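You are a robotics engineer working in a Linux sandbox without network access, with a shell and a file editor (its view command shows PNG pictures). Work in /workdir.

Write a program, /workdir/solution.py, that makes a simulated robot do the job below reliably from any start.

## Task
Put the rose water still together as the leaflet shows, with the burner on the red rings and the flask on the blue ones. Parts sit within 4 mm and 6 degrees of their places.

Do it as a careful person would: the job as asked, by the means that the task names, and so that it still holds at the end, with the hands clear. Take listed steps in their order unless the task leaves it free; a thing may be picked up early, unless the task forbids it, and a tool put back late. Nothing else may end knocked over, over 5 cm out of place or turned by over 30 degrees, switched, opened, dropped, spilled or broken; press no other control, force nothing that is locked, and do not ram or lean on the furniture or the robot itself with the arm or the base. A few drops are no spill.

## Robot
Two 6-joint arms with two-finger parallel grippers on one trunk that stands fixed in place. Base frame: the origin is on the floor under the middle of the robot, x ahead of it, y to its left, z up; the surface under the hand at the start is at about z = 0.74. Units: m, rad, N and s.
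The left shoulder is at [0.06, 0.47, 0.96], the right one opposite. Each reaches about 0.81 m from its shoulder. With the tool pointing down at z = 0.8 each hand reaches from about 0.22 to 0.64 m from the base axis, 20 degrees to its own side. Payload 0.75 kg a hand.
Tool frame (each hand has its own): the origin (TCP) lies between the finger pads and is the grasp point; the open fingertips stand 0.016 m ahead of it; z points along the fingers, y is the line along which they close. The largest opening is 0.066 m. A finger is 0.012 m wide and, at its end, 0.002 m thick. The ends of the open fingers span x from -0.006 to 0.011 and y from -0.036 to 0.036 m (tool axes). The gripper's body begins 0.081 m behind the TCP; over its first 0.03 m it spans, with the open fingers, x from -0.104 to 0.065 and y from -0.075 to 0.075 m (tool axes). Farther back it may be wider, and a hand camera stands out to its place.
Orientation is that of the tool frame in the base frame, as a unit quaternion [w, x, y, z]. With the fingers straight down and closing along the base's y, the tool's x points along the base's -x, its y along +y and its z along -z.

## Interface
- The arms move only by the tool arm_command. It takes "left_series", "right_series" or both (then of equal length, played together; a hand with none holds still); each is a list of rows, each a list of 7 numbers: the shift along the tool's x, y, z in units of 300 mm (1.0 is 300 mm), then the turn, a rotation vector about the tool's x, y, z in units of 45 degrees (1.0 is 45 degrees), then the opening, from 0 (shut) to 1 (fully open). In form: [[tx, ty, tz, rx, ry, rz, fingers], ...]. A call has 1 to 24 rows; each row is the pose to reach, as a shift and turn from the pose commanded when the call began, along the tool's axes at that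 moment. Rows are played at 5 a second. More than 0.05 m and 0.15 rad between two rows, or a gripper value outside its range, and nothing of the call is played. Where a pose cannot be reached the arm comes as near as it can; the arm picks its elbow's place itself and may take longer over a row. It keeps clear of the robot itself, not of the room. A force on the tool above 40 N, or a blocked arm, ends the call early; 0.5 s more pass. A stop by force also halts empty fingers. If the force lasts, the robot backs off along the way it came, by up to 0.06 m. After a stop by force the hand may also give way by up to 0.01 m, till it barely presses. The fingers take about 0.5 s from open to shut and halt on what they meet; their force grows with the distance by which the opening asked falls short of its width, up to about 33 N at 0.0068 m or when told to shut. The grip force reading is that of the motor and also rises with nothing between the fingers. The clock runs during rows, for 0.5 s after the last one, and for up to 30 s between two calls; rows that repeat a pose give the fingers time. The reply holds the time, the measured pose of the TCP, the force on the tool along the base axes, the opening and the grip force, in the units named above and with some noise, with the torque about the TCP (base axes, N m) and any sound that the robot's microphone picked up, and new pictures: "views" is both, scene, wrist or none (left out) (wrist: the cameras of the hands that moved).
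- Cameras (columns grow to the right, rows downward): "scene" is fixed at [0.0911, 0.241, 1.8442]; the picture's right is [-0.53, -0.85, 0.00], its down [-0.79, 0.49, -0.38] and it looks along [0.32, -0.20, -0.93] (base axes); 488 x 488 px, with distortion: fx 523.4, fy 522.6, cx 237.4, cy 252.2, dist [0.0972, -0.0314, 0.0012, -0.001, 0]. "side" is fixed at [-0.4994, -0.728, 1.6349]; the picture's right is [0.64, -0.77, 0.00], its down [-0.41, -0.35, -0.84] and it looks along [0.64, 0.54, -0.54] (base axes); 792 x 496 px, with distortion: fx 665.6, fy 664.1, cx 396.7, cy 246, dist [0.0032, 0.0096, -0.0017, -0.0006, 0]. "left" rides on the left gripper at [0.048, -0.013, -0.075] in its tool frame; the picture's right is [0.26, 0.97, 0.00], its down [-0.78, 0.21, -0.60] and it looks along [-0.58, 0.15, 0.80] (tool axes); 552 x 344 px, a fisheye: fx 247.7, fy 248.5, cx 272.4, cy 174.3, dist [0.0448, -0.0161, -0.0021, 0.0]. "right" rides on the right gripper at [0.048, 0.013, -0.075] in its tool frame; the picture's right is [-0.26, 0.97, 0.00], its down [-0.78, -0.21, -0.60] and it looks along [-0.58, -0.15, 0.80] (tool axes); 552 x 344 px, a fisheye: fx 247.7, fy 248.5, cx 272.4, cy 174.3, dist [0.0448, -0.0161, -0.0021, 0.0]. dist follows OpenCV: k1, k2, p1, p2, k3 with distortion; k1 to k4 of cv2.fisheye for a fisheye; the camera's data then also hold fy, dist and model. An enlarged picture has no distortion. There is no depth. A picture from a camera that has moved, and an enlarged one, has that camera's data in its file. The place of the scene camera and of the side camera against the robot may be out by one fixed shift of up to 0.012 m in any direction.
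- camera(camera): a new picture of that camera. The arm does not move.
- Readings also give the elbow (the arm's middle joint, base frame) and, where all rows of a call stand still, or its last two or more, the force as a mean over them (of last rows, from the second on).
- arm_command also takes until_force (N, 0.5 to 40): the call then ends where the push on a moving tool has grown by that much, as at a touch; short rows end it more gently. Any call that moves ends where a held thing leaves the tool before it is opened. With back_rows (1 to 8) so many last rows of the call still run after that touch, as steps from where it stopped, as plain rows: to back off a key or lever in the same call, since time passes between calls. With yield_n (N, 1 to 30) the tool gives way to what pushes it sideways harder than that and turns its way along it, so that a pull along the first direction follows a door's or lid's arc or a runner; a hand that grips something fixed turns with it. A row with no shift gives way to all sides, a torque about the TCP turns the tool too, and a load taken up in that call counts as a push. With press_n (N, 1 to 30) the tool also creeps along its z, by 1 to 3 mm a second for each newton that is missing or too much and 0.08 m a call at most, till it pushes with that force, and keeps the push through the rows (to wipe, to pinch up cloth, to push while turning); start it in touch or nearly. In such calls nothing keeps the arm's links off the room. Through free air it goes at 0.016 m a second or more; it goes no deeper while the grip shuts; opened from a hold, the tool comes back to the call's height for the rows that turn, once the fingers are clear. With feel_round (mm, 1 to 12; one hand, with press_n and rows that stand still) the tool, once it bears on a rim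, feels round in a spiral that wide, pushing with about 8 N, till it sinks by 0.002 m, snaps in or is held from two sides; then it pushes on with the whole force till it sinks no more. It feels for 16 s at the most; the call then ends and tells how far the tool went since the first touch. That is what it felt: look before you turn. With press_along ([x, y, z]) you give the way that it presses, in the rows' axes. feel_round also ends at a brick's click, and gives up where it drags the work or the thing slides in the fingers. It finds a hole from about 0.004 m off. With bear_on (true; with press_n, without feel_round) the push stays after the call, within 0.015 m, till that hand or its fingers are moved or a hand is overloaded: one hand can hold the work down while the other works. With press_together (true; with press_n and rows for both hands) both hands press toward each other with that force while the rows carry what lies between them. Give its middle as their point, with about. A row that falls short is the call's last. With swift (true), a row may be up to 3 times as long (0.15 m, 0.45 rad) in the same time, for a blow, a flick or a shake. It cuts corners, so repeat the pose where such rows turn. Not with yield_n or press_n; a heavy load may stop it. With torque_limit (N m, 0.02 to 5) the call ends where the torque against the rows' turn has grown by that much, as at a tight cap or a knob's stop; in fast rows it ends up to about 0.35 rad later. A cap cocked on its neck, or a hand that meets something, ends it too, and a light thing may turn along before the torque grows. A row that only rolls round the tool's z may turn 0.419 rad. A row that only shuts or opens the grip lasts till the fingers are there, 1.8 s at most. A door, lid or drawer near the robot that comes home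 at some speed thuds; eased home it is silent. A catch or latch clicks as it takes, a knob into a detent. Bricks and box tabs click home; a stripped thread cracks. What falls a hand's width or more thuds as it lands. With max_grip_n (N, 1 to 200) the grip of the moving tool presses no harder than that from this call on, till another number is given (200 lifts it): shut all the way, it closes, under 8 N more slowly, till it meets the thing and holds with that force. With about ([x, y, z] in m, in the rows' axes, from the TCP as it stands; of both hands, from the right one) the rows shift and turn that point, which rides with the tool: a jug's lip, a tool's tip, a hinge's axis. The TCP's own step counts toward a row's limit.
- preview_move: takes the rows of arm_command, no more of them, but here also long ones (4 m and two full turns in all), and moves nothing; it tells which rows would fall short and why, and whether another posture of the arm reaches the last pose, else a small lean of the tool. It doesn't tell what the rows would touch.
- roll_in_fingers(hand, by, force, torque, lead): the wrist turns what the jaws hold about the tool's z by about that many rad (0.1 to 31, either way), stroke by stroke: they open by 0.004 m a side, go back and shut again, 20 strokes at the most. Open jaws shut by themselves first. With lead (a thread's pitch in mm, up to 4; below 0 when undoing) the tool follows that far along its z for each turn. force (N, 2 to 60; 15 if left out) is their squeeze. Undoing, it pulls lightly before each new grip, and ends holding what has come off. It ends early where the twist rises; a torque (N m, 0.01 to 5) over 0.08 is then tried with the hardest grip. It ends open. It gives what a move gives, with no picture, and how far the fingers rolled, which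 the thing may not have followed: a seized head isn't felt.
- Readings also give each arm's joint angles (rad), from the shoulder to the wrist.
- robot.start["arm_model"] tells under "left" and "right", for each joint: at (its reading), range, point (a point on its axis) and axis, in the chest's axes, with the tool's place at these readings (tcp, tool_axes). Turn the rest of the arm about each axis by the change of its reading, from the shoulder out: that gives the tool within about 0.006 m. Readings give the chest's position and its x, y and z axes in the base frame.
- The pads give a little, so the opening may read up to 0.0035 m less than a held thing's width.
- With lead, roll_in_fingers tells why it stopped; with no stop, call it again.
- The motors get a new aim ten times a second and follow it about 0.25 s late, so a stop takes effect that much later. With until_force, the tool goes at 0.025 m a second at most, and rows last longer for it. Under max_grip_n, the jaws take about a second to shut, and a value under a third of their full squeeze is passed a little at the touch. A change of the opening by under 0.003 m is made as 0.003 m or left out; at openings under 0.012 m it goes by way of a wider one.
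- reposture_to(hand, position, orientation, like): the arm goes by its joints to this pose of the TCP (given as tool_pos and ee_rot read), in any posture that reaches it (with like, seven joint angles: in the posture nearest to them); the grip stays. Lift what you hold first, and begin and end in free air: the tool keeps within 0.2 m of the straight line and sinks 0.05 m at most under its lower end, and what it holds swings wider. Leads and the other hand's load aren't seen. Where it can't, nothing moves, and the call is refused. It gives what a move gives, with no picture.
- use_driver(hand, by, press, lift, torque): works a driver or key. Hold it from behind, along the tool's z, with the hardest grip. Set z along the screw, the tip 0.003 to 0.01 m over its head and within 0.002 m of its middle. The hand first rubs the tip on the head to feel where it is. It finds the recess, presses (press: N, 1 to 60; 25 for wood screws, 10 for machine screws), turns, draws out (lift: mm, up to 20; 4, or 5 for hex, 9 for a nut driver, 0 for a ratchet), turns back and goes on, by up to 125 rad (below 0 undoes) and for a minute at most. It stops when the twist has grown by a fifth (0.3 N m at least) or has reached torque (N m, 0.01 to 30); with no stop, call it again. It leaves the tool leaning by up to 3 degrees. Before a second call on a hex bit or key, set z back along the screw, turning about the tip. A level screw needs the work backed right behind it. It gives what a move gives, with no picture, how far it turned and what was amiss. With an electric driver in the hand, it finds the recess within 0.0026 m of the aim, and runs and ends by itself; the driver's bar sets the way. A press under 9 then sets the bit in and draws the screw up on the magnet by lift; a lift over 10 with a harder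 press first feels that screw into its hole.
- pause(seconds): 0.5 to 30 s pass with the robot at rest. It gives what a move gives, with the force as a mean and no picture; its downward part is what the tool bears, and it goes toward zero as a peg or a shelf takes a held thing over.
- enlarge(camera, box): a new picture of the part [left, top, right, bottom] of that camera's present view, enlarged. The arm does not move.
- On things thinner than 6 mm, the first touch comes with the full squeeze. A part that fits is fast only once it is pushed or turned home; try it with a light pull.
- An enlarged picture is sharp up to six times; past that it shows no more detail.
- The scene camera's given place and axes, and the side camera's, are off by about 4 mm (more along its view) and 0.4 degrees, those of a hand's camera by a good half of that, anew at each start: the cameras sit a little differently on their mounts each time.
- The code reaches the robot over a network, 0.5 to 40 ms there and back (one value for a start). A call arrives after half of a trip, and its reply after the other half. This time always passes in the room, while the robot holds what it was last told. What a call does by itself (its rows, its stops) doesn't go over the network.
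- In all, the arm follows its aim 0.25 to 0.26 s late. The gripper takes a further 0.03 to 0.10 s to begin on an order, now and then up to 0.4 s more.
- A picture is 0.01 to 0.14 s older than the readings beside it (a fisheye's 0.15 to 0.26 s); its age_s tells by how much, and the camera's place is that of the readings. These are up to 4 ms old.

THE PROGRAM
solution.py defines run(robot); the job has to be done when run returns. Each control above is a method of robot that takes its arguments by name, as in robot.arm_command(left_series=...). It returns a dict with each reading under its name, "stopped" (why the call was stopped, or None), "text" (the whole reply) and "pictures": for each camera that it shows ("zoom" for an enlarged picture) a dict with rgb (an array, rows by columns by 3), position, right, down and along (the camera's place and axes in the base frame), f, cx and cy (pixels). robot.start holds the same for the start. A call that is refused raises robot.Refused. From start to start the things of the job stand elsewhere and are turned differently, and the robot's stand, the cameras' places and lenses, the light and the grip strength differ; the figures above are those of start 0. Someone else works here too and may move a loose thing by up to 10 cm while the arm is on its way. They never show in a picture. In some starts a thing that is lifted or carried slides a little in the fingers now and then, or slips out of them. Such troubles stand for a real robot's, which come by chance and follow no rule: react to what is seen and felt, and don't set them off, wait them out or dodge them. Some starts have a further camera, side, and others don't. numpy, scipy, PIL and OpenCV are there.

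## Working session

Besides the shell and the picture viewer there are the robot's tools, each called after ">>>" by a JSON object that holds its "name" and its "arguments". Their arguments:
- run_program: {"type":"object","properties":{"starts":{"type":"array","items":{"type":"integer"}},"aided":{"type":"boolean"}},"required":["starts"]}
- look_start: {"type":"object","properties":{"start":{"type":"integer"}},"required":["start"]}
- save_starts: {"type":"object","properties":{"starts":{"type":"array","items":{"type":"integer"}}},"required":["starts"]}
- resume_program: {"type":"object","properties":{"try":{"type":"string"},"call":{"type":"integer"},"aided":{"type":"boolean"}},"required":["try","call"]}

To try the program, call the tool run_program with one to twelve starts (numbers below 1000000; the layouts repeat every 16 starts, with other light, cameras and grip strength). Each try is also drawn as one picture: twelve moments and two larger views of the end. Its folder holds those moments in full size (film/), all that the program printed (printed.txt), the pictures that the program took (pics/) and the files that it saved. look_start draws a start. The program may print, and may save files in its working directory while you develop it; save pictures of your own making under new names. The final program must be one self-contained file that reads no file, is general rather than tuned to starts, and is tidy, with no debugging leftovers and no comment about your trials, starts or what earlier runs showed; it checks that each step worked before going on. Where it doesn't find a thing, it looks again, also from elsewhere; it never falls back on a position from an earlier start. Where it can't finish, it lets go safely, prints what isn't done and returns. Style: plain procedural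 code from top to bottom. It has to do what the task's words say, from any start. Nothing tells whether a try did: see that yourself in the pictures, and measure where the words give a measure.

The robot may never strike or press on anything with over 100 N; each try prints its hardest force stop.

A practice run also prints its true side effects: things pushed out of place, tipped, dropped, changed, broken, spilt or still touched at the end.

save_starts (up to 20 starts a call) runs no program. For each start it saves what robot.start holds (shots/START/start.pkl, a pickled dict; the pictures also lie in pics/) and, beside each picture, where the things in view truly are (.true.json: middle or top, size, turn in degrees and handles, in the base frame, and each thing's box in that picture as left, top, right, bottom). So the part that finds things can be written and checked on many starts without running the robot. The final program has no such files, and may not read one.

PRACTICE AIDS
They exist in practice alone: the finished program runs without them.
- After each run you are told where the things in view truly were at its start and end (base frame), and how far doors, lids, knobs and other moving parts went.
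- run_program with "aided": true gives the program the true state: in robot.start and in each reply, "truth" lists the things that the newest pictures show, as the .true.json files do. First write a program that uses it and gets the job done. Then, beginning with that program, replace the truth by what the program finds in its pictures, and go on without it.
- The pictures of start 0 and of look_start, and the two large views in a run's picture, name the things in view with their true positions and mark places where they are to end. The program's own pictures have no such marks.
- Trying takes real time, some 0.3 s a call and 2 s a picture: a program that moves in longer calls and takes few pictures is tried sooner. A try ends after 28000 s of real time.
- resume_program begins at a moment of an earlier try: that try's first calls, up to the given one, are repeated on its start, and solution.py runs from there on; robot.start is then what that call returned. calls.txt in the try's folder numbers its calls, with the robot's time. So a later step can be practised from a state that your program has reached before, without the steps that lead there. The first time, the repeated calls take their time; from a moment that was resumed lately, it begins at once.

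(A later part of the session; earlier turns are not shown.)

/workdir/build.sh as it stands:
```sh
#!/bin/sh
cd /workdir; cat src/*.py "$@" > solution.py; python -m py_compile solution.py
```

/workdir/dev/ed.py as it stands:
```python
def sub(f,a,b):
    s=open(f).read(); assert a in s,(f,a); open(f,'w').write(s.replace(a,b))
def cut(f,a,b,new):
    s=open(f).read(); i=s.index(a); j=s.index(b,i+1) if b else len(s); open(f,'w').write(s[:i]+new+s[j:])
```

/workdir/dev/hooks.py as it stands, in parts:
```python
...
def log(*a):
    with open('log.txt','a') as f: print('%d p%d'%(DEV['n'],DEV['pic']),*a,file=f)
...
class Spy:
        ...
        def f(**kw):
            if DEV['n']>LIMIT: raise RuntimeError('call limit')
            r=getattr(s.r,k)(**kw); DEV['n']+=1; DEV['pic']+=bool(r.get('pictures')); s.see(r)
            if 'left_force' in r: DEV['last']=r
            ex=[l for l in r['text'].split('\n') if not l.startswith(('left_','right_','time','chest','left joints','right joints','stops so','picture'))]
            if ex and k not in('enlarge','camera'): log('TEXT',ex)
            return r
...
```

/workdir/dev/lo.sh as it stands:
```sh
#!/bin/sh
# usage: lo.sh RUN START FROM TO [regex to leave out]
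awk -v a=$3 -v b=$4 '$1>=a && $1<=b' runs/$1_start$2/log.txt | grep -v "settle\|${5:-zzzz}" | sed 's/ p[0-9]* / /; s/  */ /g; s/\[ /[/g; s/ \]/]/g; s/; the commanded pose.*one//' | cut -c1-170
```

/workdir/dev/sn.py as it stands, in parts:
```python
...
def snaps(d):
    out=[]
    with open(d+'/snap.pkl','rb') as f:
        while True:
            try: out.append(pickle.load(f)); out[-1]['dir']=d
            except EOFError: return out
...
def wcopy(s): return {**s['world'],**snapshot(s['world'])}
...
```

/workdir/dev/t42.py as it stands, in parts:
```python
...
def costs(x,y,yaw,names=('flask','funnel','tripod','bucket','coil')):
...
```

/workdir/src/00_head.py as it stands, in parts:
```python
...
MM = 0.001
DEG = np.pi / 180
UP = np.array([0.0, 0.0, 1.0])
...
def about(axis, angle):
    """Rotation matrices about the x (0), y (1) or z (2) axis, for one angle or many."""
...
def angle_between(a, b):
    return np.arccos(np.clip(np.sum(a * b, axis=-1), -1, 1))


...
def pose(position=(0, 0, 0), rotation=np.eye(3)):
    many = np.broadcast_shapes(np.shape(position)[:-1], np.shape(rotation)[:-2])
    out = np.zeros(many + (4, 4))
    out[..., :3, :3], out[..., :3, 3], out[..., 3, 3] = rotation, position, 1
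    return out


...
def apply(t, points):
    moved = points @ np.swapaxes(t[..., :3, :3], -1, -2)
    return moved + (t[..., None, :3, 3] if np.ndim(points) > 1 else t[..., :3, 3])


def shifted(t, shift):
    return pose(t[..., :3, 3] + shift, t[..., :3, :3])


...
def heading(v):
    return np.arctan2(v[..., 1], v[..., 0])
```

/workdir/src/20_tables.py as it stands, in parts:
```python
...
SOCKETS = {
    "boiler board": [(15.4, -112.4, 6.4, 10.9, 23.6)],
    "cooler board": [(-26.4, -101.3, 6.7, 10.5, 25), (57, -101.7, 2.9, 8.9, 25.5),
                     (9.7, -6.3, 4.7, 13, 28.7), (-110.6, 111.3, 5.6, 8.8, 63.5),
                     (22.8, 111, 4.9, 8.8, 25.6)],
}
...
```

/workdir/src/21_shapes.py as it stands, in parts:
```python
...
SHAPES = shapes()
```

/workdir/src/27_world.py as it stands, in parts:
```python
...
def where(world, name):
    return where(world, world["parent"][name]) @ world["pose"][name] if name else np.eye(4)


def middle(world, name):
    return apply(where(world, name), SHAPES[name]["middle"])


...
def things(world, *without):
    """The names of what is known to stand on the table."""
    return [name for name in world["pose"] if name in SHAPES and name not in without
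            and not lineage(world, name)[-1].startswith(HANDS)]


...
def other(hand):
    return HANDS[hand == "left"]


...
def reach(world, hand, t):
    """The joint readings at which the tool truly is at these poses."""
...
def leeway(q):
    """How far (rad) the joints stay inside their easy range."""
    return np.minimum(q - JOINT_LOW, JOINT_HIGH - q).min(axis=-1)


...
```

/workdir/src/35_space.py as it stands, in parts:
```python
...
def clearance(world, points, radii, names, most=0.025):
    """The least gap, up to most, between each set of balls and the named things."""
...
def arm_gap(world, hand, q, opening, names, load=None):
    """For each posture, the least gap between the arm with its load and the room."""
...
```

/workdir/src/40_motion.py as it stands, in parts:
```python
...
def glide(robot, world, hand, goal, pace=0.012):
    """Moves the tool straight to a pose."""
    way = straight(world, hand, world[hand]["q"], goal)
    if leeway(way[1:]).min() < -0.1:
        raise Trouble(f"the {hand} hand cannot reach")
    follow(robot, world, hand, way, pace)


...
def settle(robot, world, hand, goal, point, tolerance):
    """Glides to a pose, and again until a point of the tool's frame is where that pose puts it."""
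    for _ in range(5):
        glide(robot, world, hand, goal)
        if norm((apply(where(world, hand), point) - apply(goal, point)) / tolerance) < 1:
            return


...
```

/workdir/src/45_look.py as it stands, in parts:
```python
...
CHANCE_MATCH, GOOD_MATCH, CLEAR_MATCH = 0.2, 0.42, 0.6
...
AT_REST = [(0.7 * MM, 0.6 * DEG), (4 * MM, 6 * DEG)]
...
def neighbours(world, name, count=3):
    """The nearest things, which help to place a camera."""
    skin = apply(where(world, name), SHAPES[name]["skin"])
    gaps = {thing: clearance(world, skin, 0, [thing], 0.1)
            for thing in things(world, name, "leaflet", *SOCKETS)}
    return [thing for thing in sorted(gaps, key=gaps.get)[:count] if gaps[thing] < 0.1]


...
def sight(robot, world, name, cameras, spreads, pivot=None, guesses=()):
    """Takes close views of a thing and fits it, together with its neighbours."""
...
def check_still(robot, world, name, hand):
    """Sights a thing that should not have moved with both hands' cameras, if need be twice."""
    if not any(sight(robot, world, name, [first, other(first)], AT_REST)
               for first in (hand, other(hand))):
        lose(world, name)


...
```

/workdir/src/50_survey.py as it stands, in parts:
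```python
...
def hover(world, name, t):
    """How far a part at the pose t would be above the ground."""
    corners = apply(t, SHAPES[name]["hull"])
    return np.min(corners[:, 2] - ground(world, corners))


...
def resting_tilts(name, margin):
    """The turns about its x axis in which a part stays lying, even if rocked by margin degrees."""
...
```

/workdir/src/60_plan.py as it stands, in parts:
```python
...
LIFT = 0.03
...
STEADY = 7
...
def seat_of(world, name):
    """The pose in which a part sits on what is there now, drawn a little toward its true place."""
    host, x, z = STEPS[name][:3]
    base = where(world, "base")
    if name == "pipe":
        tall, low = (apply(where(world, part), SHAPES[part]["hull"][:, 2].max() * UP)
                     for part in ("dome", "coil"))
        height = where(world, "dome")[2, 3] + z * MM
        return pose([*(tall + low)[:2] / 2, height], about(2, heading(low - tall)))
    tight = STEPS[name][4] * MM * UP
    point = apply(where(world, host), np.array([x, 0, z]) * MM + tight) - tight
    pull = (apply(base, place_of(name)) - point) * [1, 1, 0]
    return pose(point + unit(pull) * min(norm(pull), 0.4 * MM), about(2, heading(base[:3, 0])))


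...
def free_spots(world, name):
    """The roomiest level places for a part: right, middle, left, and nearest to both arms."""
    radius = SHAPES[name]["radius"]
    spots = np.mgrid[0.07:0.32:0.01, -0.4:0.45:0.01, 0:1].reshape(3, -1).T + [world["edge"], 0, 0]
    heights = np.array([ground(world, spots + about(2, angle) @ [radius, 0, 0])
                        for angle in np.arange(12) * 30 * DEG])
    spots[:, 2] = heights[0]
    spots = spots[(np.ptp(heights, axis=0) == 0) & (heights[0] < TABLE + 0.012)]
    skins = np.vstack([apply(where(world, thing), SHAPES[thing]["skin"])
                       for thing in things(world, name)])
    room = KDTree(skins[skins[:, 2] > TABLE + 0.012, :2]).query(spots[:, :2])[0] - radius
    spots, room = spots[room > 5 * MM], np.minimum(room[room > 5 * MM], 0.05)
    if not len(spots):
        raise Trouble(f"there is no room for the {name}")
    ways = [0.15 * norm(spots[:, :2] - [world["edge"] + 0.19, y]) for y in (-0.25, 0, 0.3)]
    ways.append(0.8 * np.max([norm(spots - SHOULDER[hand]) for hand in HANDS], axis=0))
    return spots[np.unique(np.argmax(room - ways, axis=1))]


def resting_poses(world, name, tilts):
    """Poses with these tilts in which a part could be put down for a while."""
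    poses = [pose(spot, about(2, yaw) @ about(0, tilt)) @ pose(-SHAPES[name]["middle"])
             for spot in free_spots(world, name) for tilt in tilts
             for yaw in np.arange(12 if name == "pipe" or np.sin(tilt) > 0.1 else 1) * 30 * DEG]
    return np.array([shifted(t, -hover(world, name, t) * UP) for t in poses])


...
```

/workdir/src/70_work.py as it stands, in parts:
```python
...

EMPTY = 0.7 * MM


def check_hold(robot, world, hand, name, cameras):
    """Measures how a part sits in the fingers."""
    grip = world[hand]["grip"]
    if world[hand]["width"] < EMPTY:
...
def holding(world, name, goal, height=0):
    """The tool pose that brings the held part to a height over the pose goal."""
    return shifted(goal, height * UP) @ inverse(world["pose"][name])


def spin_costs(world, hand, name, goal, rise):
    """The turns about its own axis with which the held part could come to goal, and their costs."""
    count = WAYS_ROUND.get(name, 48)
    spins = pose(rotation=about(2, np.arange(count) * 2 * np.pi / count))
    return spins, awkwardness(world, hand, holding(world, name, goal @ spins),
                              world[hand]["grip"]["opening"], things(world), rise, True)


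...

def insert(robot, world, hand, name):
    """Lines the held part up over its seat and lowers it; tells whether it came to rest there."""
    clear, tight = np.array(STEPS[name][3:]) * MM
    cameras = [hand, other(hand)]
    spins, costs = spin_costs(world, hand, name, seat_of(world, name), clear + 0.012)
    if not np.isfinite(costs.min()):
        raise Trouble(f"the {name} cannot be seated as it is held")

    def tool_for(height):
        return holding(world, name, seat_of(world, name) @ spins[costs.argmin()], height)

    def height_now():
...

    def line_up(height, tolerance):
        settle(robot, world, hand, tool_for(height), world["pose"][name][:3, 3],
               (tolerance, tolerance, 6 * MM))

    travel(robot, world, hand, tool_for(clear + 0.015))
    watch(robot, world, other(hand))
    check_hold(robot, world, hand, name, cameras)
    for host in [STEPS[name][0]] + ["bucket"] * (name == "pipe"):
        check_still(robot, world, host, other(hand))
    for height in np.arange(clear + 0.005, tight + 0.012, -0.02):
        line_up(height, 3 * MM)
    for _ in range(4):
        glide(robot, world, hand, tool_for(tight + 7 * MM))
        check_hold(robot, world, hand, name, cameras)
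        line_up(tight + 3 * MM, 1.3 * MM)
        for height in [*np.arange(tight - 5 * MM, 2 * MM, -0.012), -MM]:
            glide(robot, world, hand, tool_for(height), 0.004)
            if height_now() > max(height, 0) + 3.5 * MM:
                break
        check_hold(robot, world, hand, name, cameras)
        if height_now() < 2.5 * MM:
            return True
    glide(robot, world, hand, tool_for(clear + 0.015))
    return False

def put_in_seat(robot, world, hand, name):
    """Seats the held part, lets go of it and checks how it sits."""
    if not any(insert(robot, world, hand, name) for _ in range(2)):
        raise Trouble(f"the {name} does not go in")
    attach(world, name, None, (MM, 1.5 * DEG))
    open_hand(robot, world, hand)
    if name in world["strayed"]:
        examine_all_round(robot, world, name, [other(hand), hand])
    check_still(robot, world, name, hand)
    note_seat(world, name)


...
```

View /workdir/v/a.png

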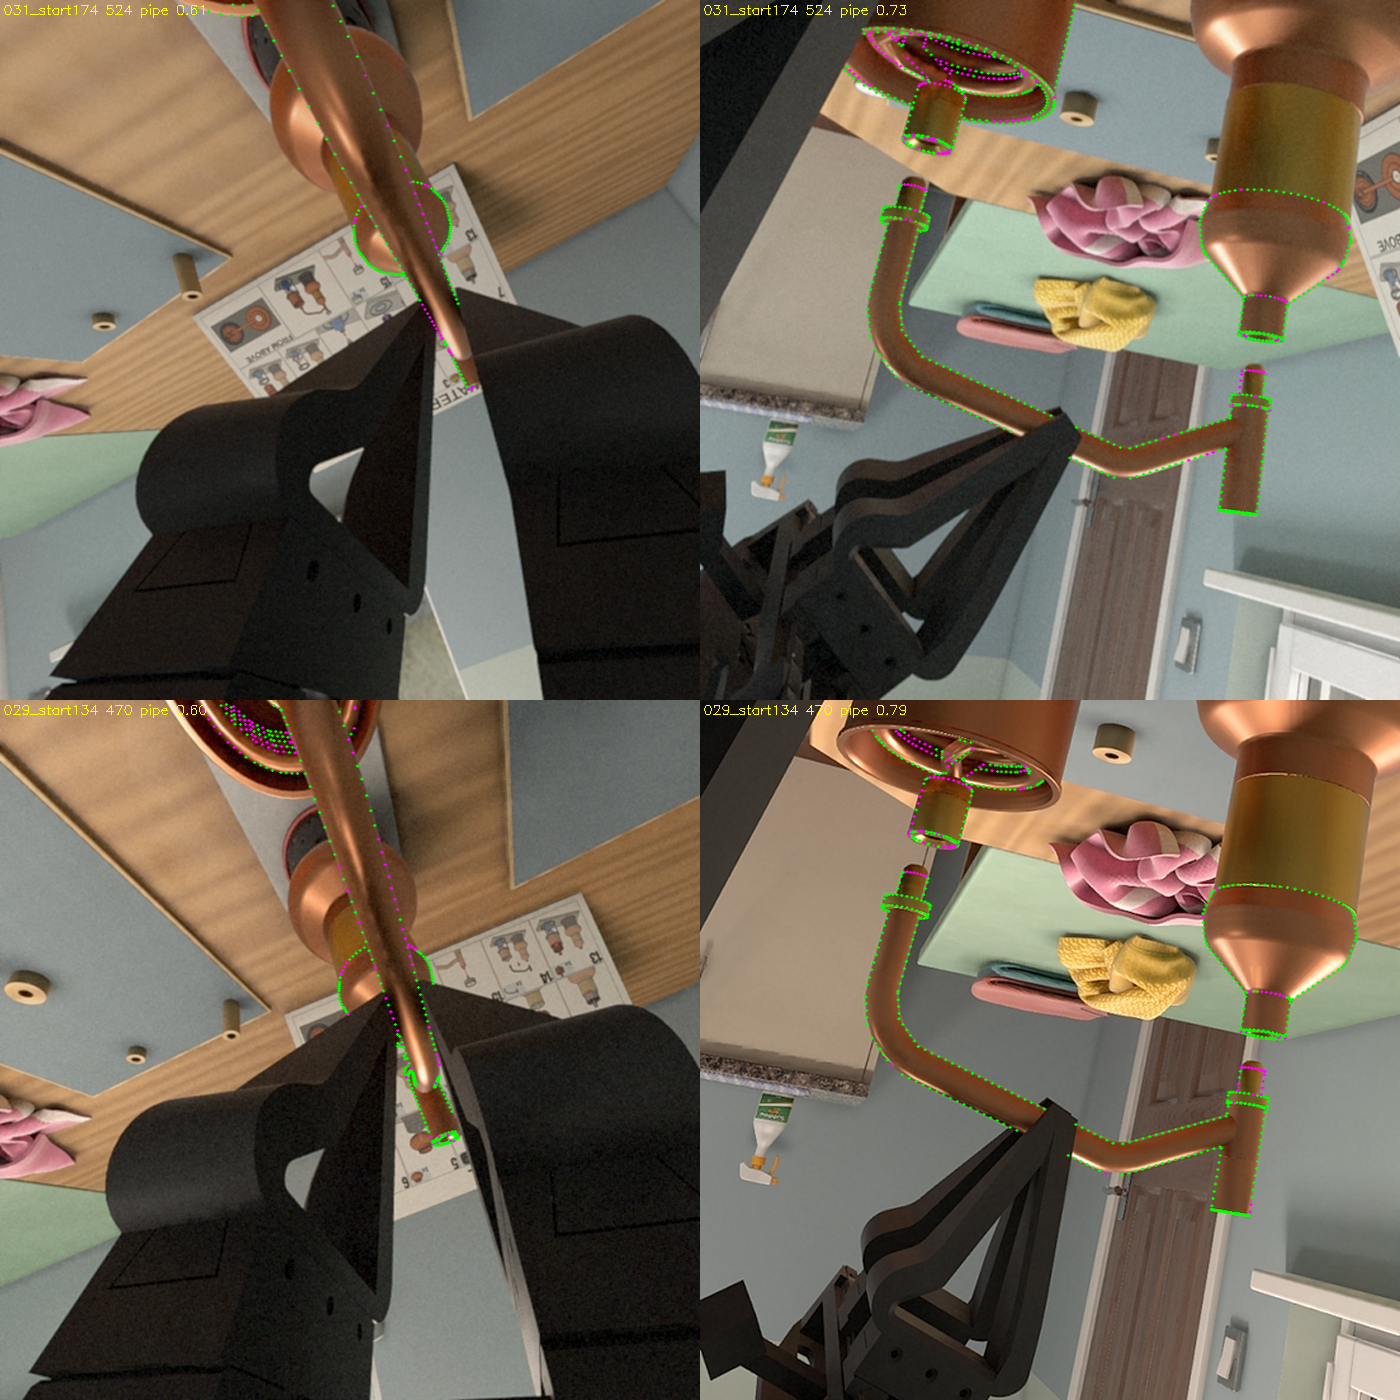

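```bash
cd /workdir && dev/lo.sh 031 174 600 612 | cut -c1-160; cat > dev/t53.py <<'EOF'
from sn import *
np.set_printoptions(precision=3,suppress=True,linewidth=250)
s=[x for x in snaps('runs/031_start174') if x['n']<=608][-1]
w=wcopy(s); name='pipe'; hand='right'
print(s['n'],s['kind'],free_spots(w,name),SHAPES[name]['radius'],w['edge'])
steady=resting_tilts(name,STEADY); print(steady/DEG)
goals=resting_poses(w,name,np.union1d(steady,np.outer([0,.3,.6],steady[:2])))
for g in goals:
    t=holding(w,name,g)[None]
    q=reach(w,hand,t)
    if leeway(q)[0]>-.06: print(apply(g,SHAPES[name]['middle']),'tilt %.0f'%(angle_between(g[:3,2],UP)/DEG),leeway(q),arm_gap(w,hand,q,.024,things(w)),spin_costs(w,hand,name,g,LIFT)[1])
EOF
python dev/t53.py | head -40
```

```text
600 glide [0.3 -0.5 -1.5] F [1.3, 3.9, 4.4]
601 glide [1.1 0.1 5.8] F [0.1, -4.1, 6.1]
603 see pipe r0.69/54 l0.76/207 d [-0.1 -0.3 -0.8] [0.7 1.3 -0.6] hands 0.1 0.1 off [-0.7 0.3 9.8] 1.4 err [2.1 0.4 1.4] tilt 1/2
604 glide [0.4 1.1 -1.4] F [4.0, 11.2, -4.5]
604 TROUBLE in advance the pipe does not go in
604 free_hand left
605 free_hand right
606 lift right pipe
607 glide [-0.9 0.3 -4.2] F [-1.7, -8.3, -5.9]
608 see pipe r0.79/53 d [0.8 -0.1 -0.5] [-0.2 0.3 -0.1] hands 0.1 0.0 err [1. 1.2 1.3] tilt 1/1
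608 set_down right pipe
608 TROUBLE in set_down the pipe cannot be put down as it is held
608 free_hand left
609 free_hand right
610 lift right pipe
611 glide [-0.1 0.1 -3.] F [-6.9, -24.3, -6.5]
612 see pipe r0.83/54 d [-0. -0.3 -0.] [0.2 -0.4 -0.1] hands 0.1 0.0 err [0.6 0.7 1.4] tilt 1/1
612 set_down right pipe
612 TROUBLE in set_down the pipe cannot be put down as it is held
612 free_hand left
608 confirm [[0.473 0.29  0.75 ]] 0.08530273381818156 0.24280000000000002
[-91.  91.]
```

```bash
cd /workdir && cat > dev/t54.py <<'EOF'
import re,glob,sys,collections,numpy as np
M=collections.defaultdict(list)
for r in sys.argv[1:]:
  for d in sorted(glob.glob('runs/%s_start*'%r)):
    cur=None; opened=False
    for l in open(d+'/log.txt'):
        w=l.split()
        if len(w)<3: continue
        if w[2]=='insert': cur=w[4]; opened=False
        elif w[2]=='open_hand': opened=True
        elif w[2] in('DONE','MOVED','TROUBLE'): cur=None
        elif w[2]=='inspect': cur='x'
        elif cur and w[2] in('see','NOTSEEN') and (w[3]!=cur or opened):
            m=[(float(a),int(b)) for a,b in re.findall(r' [lr](\d\.\d\d)/(\d+)',l)]
            M[w[3]].append((m[0][0],round(sum(a*b for a,b in m)/max(1,sum(b for a,b in m)),2),d[5:].replace('_start',':'),w[0]))
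for k,v in M.items():
    v.sort(key=lambda x:x[1]); print(k,len(v),'med %.2f'%np.median([x[1] for x in v]),' '.join('%.2f/%.2f(%s:%s)'%x for x in v[:6]))
EOF
python dev/t54.py 028 029 030 031 | cut -c1-250
```

```text
base 165 med 0.62 0.56/0.56(029:128:216) 0.58/0.56(029:143:338) 0.51/0.56(030:149:61) 0.52/0.56(031:174:354) 0.57/0.57(028:129:89) 0.57/0.57(028:130:263)
burner 88 med 0.66 0.36/0.34(029:128:337) 0.32/0.34(029:128:339) 0.37/0.42(030:149:73) 0.46/0.53(031:163:162) 0.57/0.54(031:174:163) 0.59/0.55(028:117:95)
wick 43 med 0.76 0.63/0.62(028:130:83) 0.66/0.63(031:186:226) 0.72/0.66(028:138:176) 0.56/0.66(029:130:228) 0.70/0.66(030:154:288) 0.69/0.68(028:122:136)
stove 82 med 0.73 0.57/0.61(029:136:130) 0.66/0.64(029:139:144) 0.64/0.64(029:145:135) 0.56/0.65(030:149:136) 0.65/0.65(030:152:157) 0.66/0.66(028:117:149)
boiler 83 med 0.69 0.51/0.58(030:154:443) 0.56/0.63(028:129:196) 0.60/0.65(029:130:296) 0.60/0.65(031:181:198) 0.72/0.65(031:181:216) 0.63/0.66(028:131:183)
column 139 med 0.72 0.24/0.24(029:145:430) 0.24/0.24(029:145:431) 0.28/0.28(029:145:964) 0.29/0.29(029:145:541) 0.29/0.29(029:145:858) 0.29/0.29(029:145:965)
basket 43 med 0.65 0.49/0.54(031:181:262) 0.50/0.56(031:164:283) 0.56/0.58(029:145:224) 0.54/0.58(030:155:224) 0.55/0.58(031:172:295) 0.58/0.59(031:185:220)
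dome 90 med 0.80 0.25/0.26(031:186:631) 0.46/0.35(031:186:633) 0.75/0.67(030:154:700) 0.76/0.69(030:157:533) 0.72/0.70(028:129:531) 0.71/0.70(031:174:565)
flask 82 med 0.67 0.54/0.56(030:128:503) 0.57/0.57(031:163:484) 0.56/0.59(030:162:426) 0.60/0.61(029:148:389) 0.60/0.62(028:137:273) 0.67/0.62(028:138:392)
funnel 78 med 0.77 0.62/0.65(029:142:660) 0.65/0.68(030:162:646) 0.70/0.69(029:128:928) 0.67/0.69(029:130:650) 0.63/0.69(030:153:671) 0.72/0.70(028:132:541)
tripod 81 med 0.81 0.64/0.69(028:137:346) 0.67/0.71(029:134:350) 0.70/0.71(029:142:465) 0.71/0.71(031:174:437) 0.63/0.72(030:151:507) 0.62/0.72(031:185:347)
bucket 95 med 0.74 0.22/0.22(028:130:428) 0.22/0.22(028:130:429) 0.64/0.68(031:174:470) 0.68/0.68(031:181:439) 0.68/0.68(031:181:475) 0.75/0.69(028:129:498)
coil 79 med 0.55 0.41/0.41(030:149:477) 0.39/0.42(029:139:427) 0.42/0.42(030:149:478) 0.51/0.46(029:139:429) 0.42/0.46(029:148:584) 0.44/0.46(031:174:508)
pipe 115 med 0.80 0.20/0.16(031:186:649) 0.13/0.16(031:186:651) 0.51/0.68(029:134:500) 0.59/0.69(029:130:615) 0.67/0.71(028:138:569) 0.65/0.71(029:148:597)
thermometer 74 med 0.70 0.56/0.62(029:130:654) 0.69/0.62(029:134:532) 0.64/0.63(029:134:541) 0.63/0.63(031:164:576) 0.62/0.64(028:117:522) 0.66/0.64(030:153:675)
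```

```bash
cd /workdir && cp -r src /tmp/src_031 && cd src && python - <<'EOF'
import sys; sys.path.insert(0,'../dev')
from ed import *
sub('45_look.py','''    """The nearest things, which help to place a camera."""''','''    """The nearest things with plain edges, which help to place a camera."""''')
sub('45_look.py','''things(world, name, "leaflet", *SOCKETS)}''','''things(world, name, "coil", "leaflet", *SOCKETS)}''')
sub('45_look.py','''    if not any(sight(robot, world, name, [first, other(first)], AT_REST)
''','''    least = GOOD_MATCH if name == "coil" else 0.5
    if not any(sight(robot, world, name, [first, other(first)], AT_REST) > least
''')
sub('60_plan.py','''        tall, low = (apply(where(world, part), SHAPES[part]["hull"][:, 2].max() * UP)
                     for part in ("dome", "coil"))
        height = where(world, "dome")[2, 3] + z * MM
        return pose([*(tall + low)[:2] / 2, height], about(2, heading(low - tall)))
''','''        dome, low = where(world, "dome"), middle(world, "bucket")
        tall = apply(dome, SHAPES["dome"]["hull"][:, 2].max() * UP)
        return pose([*(tall + low)[:2] / 2, dome[2, 3] + z * MM], about(2, heading(low - tall)))
''')
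sub('60_plan.py','''    radius = SHAPES[name]["radius"]
    spots = np.mgrid''','''    radius = min(SHAPES[name]["radius"], 0.055)
    spots = np.mgrid''')
sub('60_plan.py','''    return np.array([shifted(t, -hover(world, name, t) * UP) for t in poses])
''','''    poses = np.array([shifted(t, -hover(world, name, t) * UP) for t in poses])
    gaps = clearance(world, apply(poses, SHAPES[name]["skin"]) + 0.01 * UP, 0, things(world, name))
    return poses[gaps >= min(5 * MM, gaps.max())]
''')
sub('70_work.py','''EMPTY = 0.7 * MM
''','''EMPTY = 0.7 * MM
# How far beside its seat a part is aimed, in turn, for as long as it does not go in.
FEELING = np.array([[(0, 0, 0), (0, 0, 0), (1.5, 0, 0), (-1.5, 0, 0)],
                    [(0, 1.5, 0), (0, -1.5, 0), (2, 2, 0), (-2, -2, 0)],
                    [(2, -2, 0), (-2, 2, 0), (0, 3, 0), (0, -3, 0)]]) * MM
''')
sub('70_work.py','def insert(robot, world, hand, name):','def insert(robot, world, hand, name, offsets):')
sub('70_work.py','''    def tool_for(height):
        return holding(world, name, seat_of(world, name) @ spins[costs.argmin()], height)
''','''    def tool_for(height, offset=0):
        seat = shifted(seat_of(world, name), offset)
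        return holding(world, name, seat @ spins[costs.argmin()], height)
''')
sub('70_work.py','''    def line_up(height, tolerance):
        settle(robot, world, hand, tool_for(height), world["pose"][name][:3, 3],
               (tolerance, tolerance, 6 * MM))
''','''    def line_up(tool, tolerance):
        settle(robot, world, hand, tool, world["pose"][name][:3, 3], (tolerance, tolerance, 6 * MM))
''')
sub('70_work.py','''        line_up(height, 3 * MM)
    for _ in range(4):
''','''        line_up(tool_for(height), 3 * MM)
    for offset in offsets:
''')
sub('70_work.py','line_up(tight + 3 * MM, 1.3 * MM)','line_up(tool_for(tight + 3 * MM, offset), 1.3 * MM)')
sub('70_work.py','glide(robot, world, hand, tool_for(height), 0.004)','glide(robot, world, hand, tool_for(height, offset), 0.004)')
sub('70_work.py','insert(robot, world, hand, name) for _ in range(2)','insert(robot, world, hand, name, offsets) for offsets in FEELING')
EOF
cd .. && ./build.sh dev/hooks.py && python dev/t53.py | head -20
```

```text
608 confirm [[ 0.313 -0.06   0.74 ]
 [ 0.373 -0.07   0.74 ]
 [ 0.403 -0.07   0.74 ]
 [ 0.443  0.3    0.75 ]] 0.08530273381818156 0.24280000000000002
[-91.  91.]
[ 0.313 -0.06   0.768] tilt 55 [0.11] [-0.11] [inf]
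[ 0.313 -0.06   0.768] tilt 55 [0.173] [-0.103] [inf]
[ 0.313 -0.06   0.768] tilt 55 [0.161] [-0.037] [inf]
[ 0.313 -0.06   0.768] tilt 55 [0.037] [-0.037] [inf]
[ 0.313 -0.06   0.78 ] tilt 27 [0.116] [-0.046] [inf]
[ 0.313 -0.06   0.78 ] tilt 27 [0.417] [-0.042] [inf]
[ 0.313 -0.06   0.78 ] tilt 27 [0.407] [0.005] [4.676]
[ 0.313 -0.06   0.783] tilt 0 [0.082] [-0.013] [inf]
[ 0.313 -0.06   0.783] tilt 0 [0.086] [-0.015] [inf]
[ 0.313 -0.06   0.783] tilt 0 [0.028] [-0.004] [inf]
[ 0.313 -0.06   0.783] tilt 0 [0.338] [0.025] [3.223]
[ 0.313 -0.06   0.783] tilt 0 [0.258] [0.025] [2.898]
[ 0.313 -0.06   0.783] tilt 0 [-0.044] [0.025] [inf]
[ 0.313 -0.06   0.78 ] tilt 27 [0.233] [-0.006] [inf]
[ 0.313 -0.06   0.78 ] tilt 27 [0.449] [-0.006] [inf]
```

```bash
cd /workdir/src && python - <<'EOF'
import sys; sys.path.insert(0,'../dev')
from ed import *
sub('60_plan.py','''    gaps = clearance(world, apply(poses, SHAPES[name]["skin"]) + 0.01 * UP, 0, things(world, name))
''','''    points = apply(poses, SHAPES[name]["skin"]) + 0.01 * UP
    gaps = np.minimum(clearance(world, points, 0, things(world, name)),
                      points[..., 0].min(axis=1) - world["edge"] - 0.02)
''')
EOF
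cd .. && ./build.sh dev/hooks.py && python dev/t53.py | grep -v inf | head -8; awk 'length>100' src/*.py | head; df -h /workdir | tail -1; du -sh runs
```

```text
608 confirm [[ 0.313 -0.06   0.74 ]
 [ 0.373 -0.07   0.74 ]
 [ 0.403 -0.07   0.74 ]
 [ 0.443  0.3    0.75 ]] 0.08530273381818156 0.24280000000000002
[-91.  91.]
[ 0.313 -0.06   0.783] tilt 0 [0.338] [0.025] [3.223]
[ 0.313 -0.06   0.783] tilt 0 [0.258] [0.025] [2.898]
[ 0.373 -0.07   0.78 ] tilt 27 [0.36] [0.005] [4.648]
/dev/vda        252G   12G   70G  15% /
11G	runs
```

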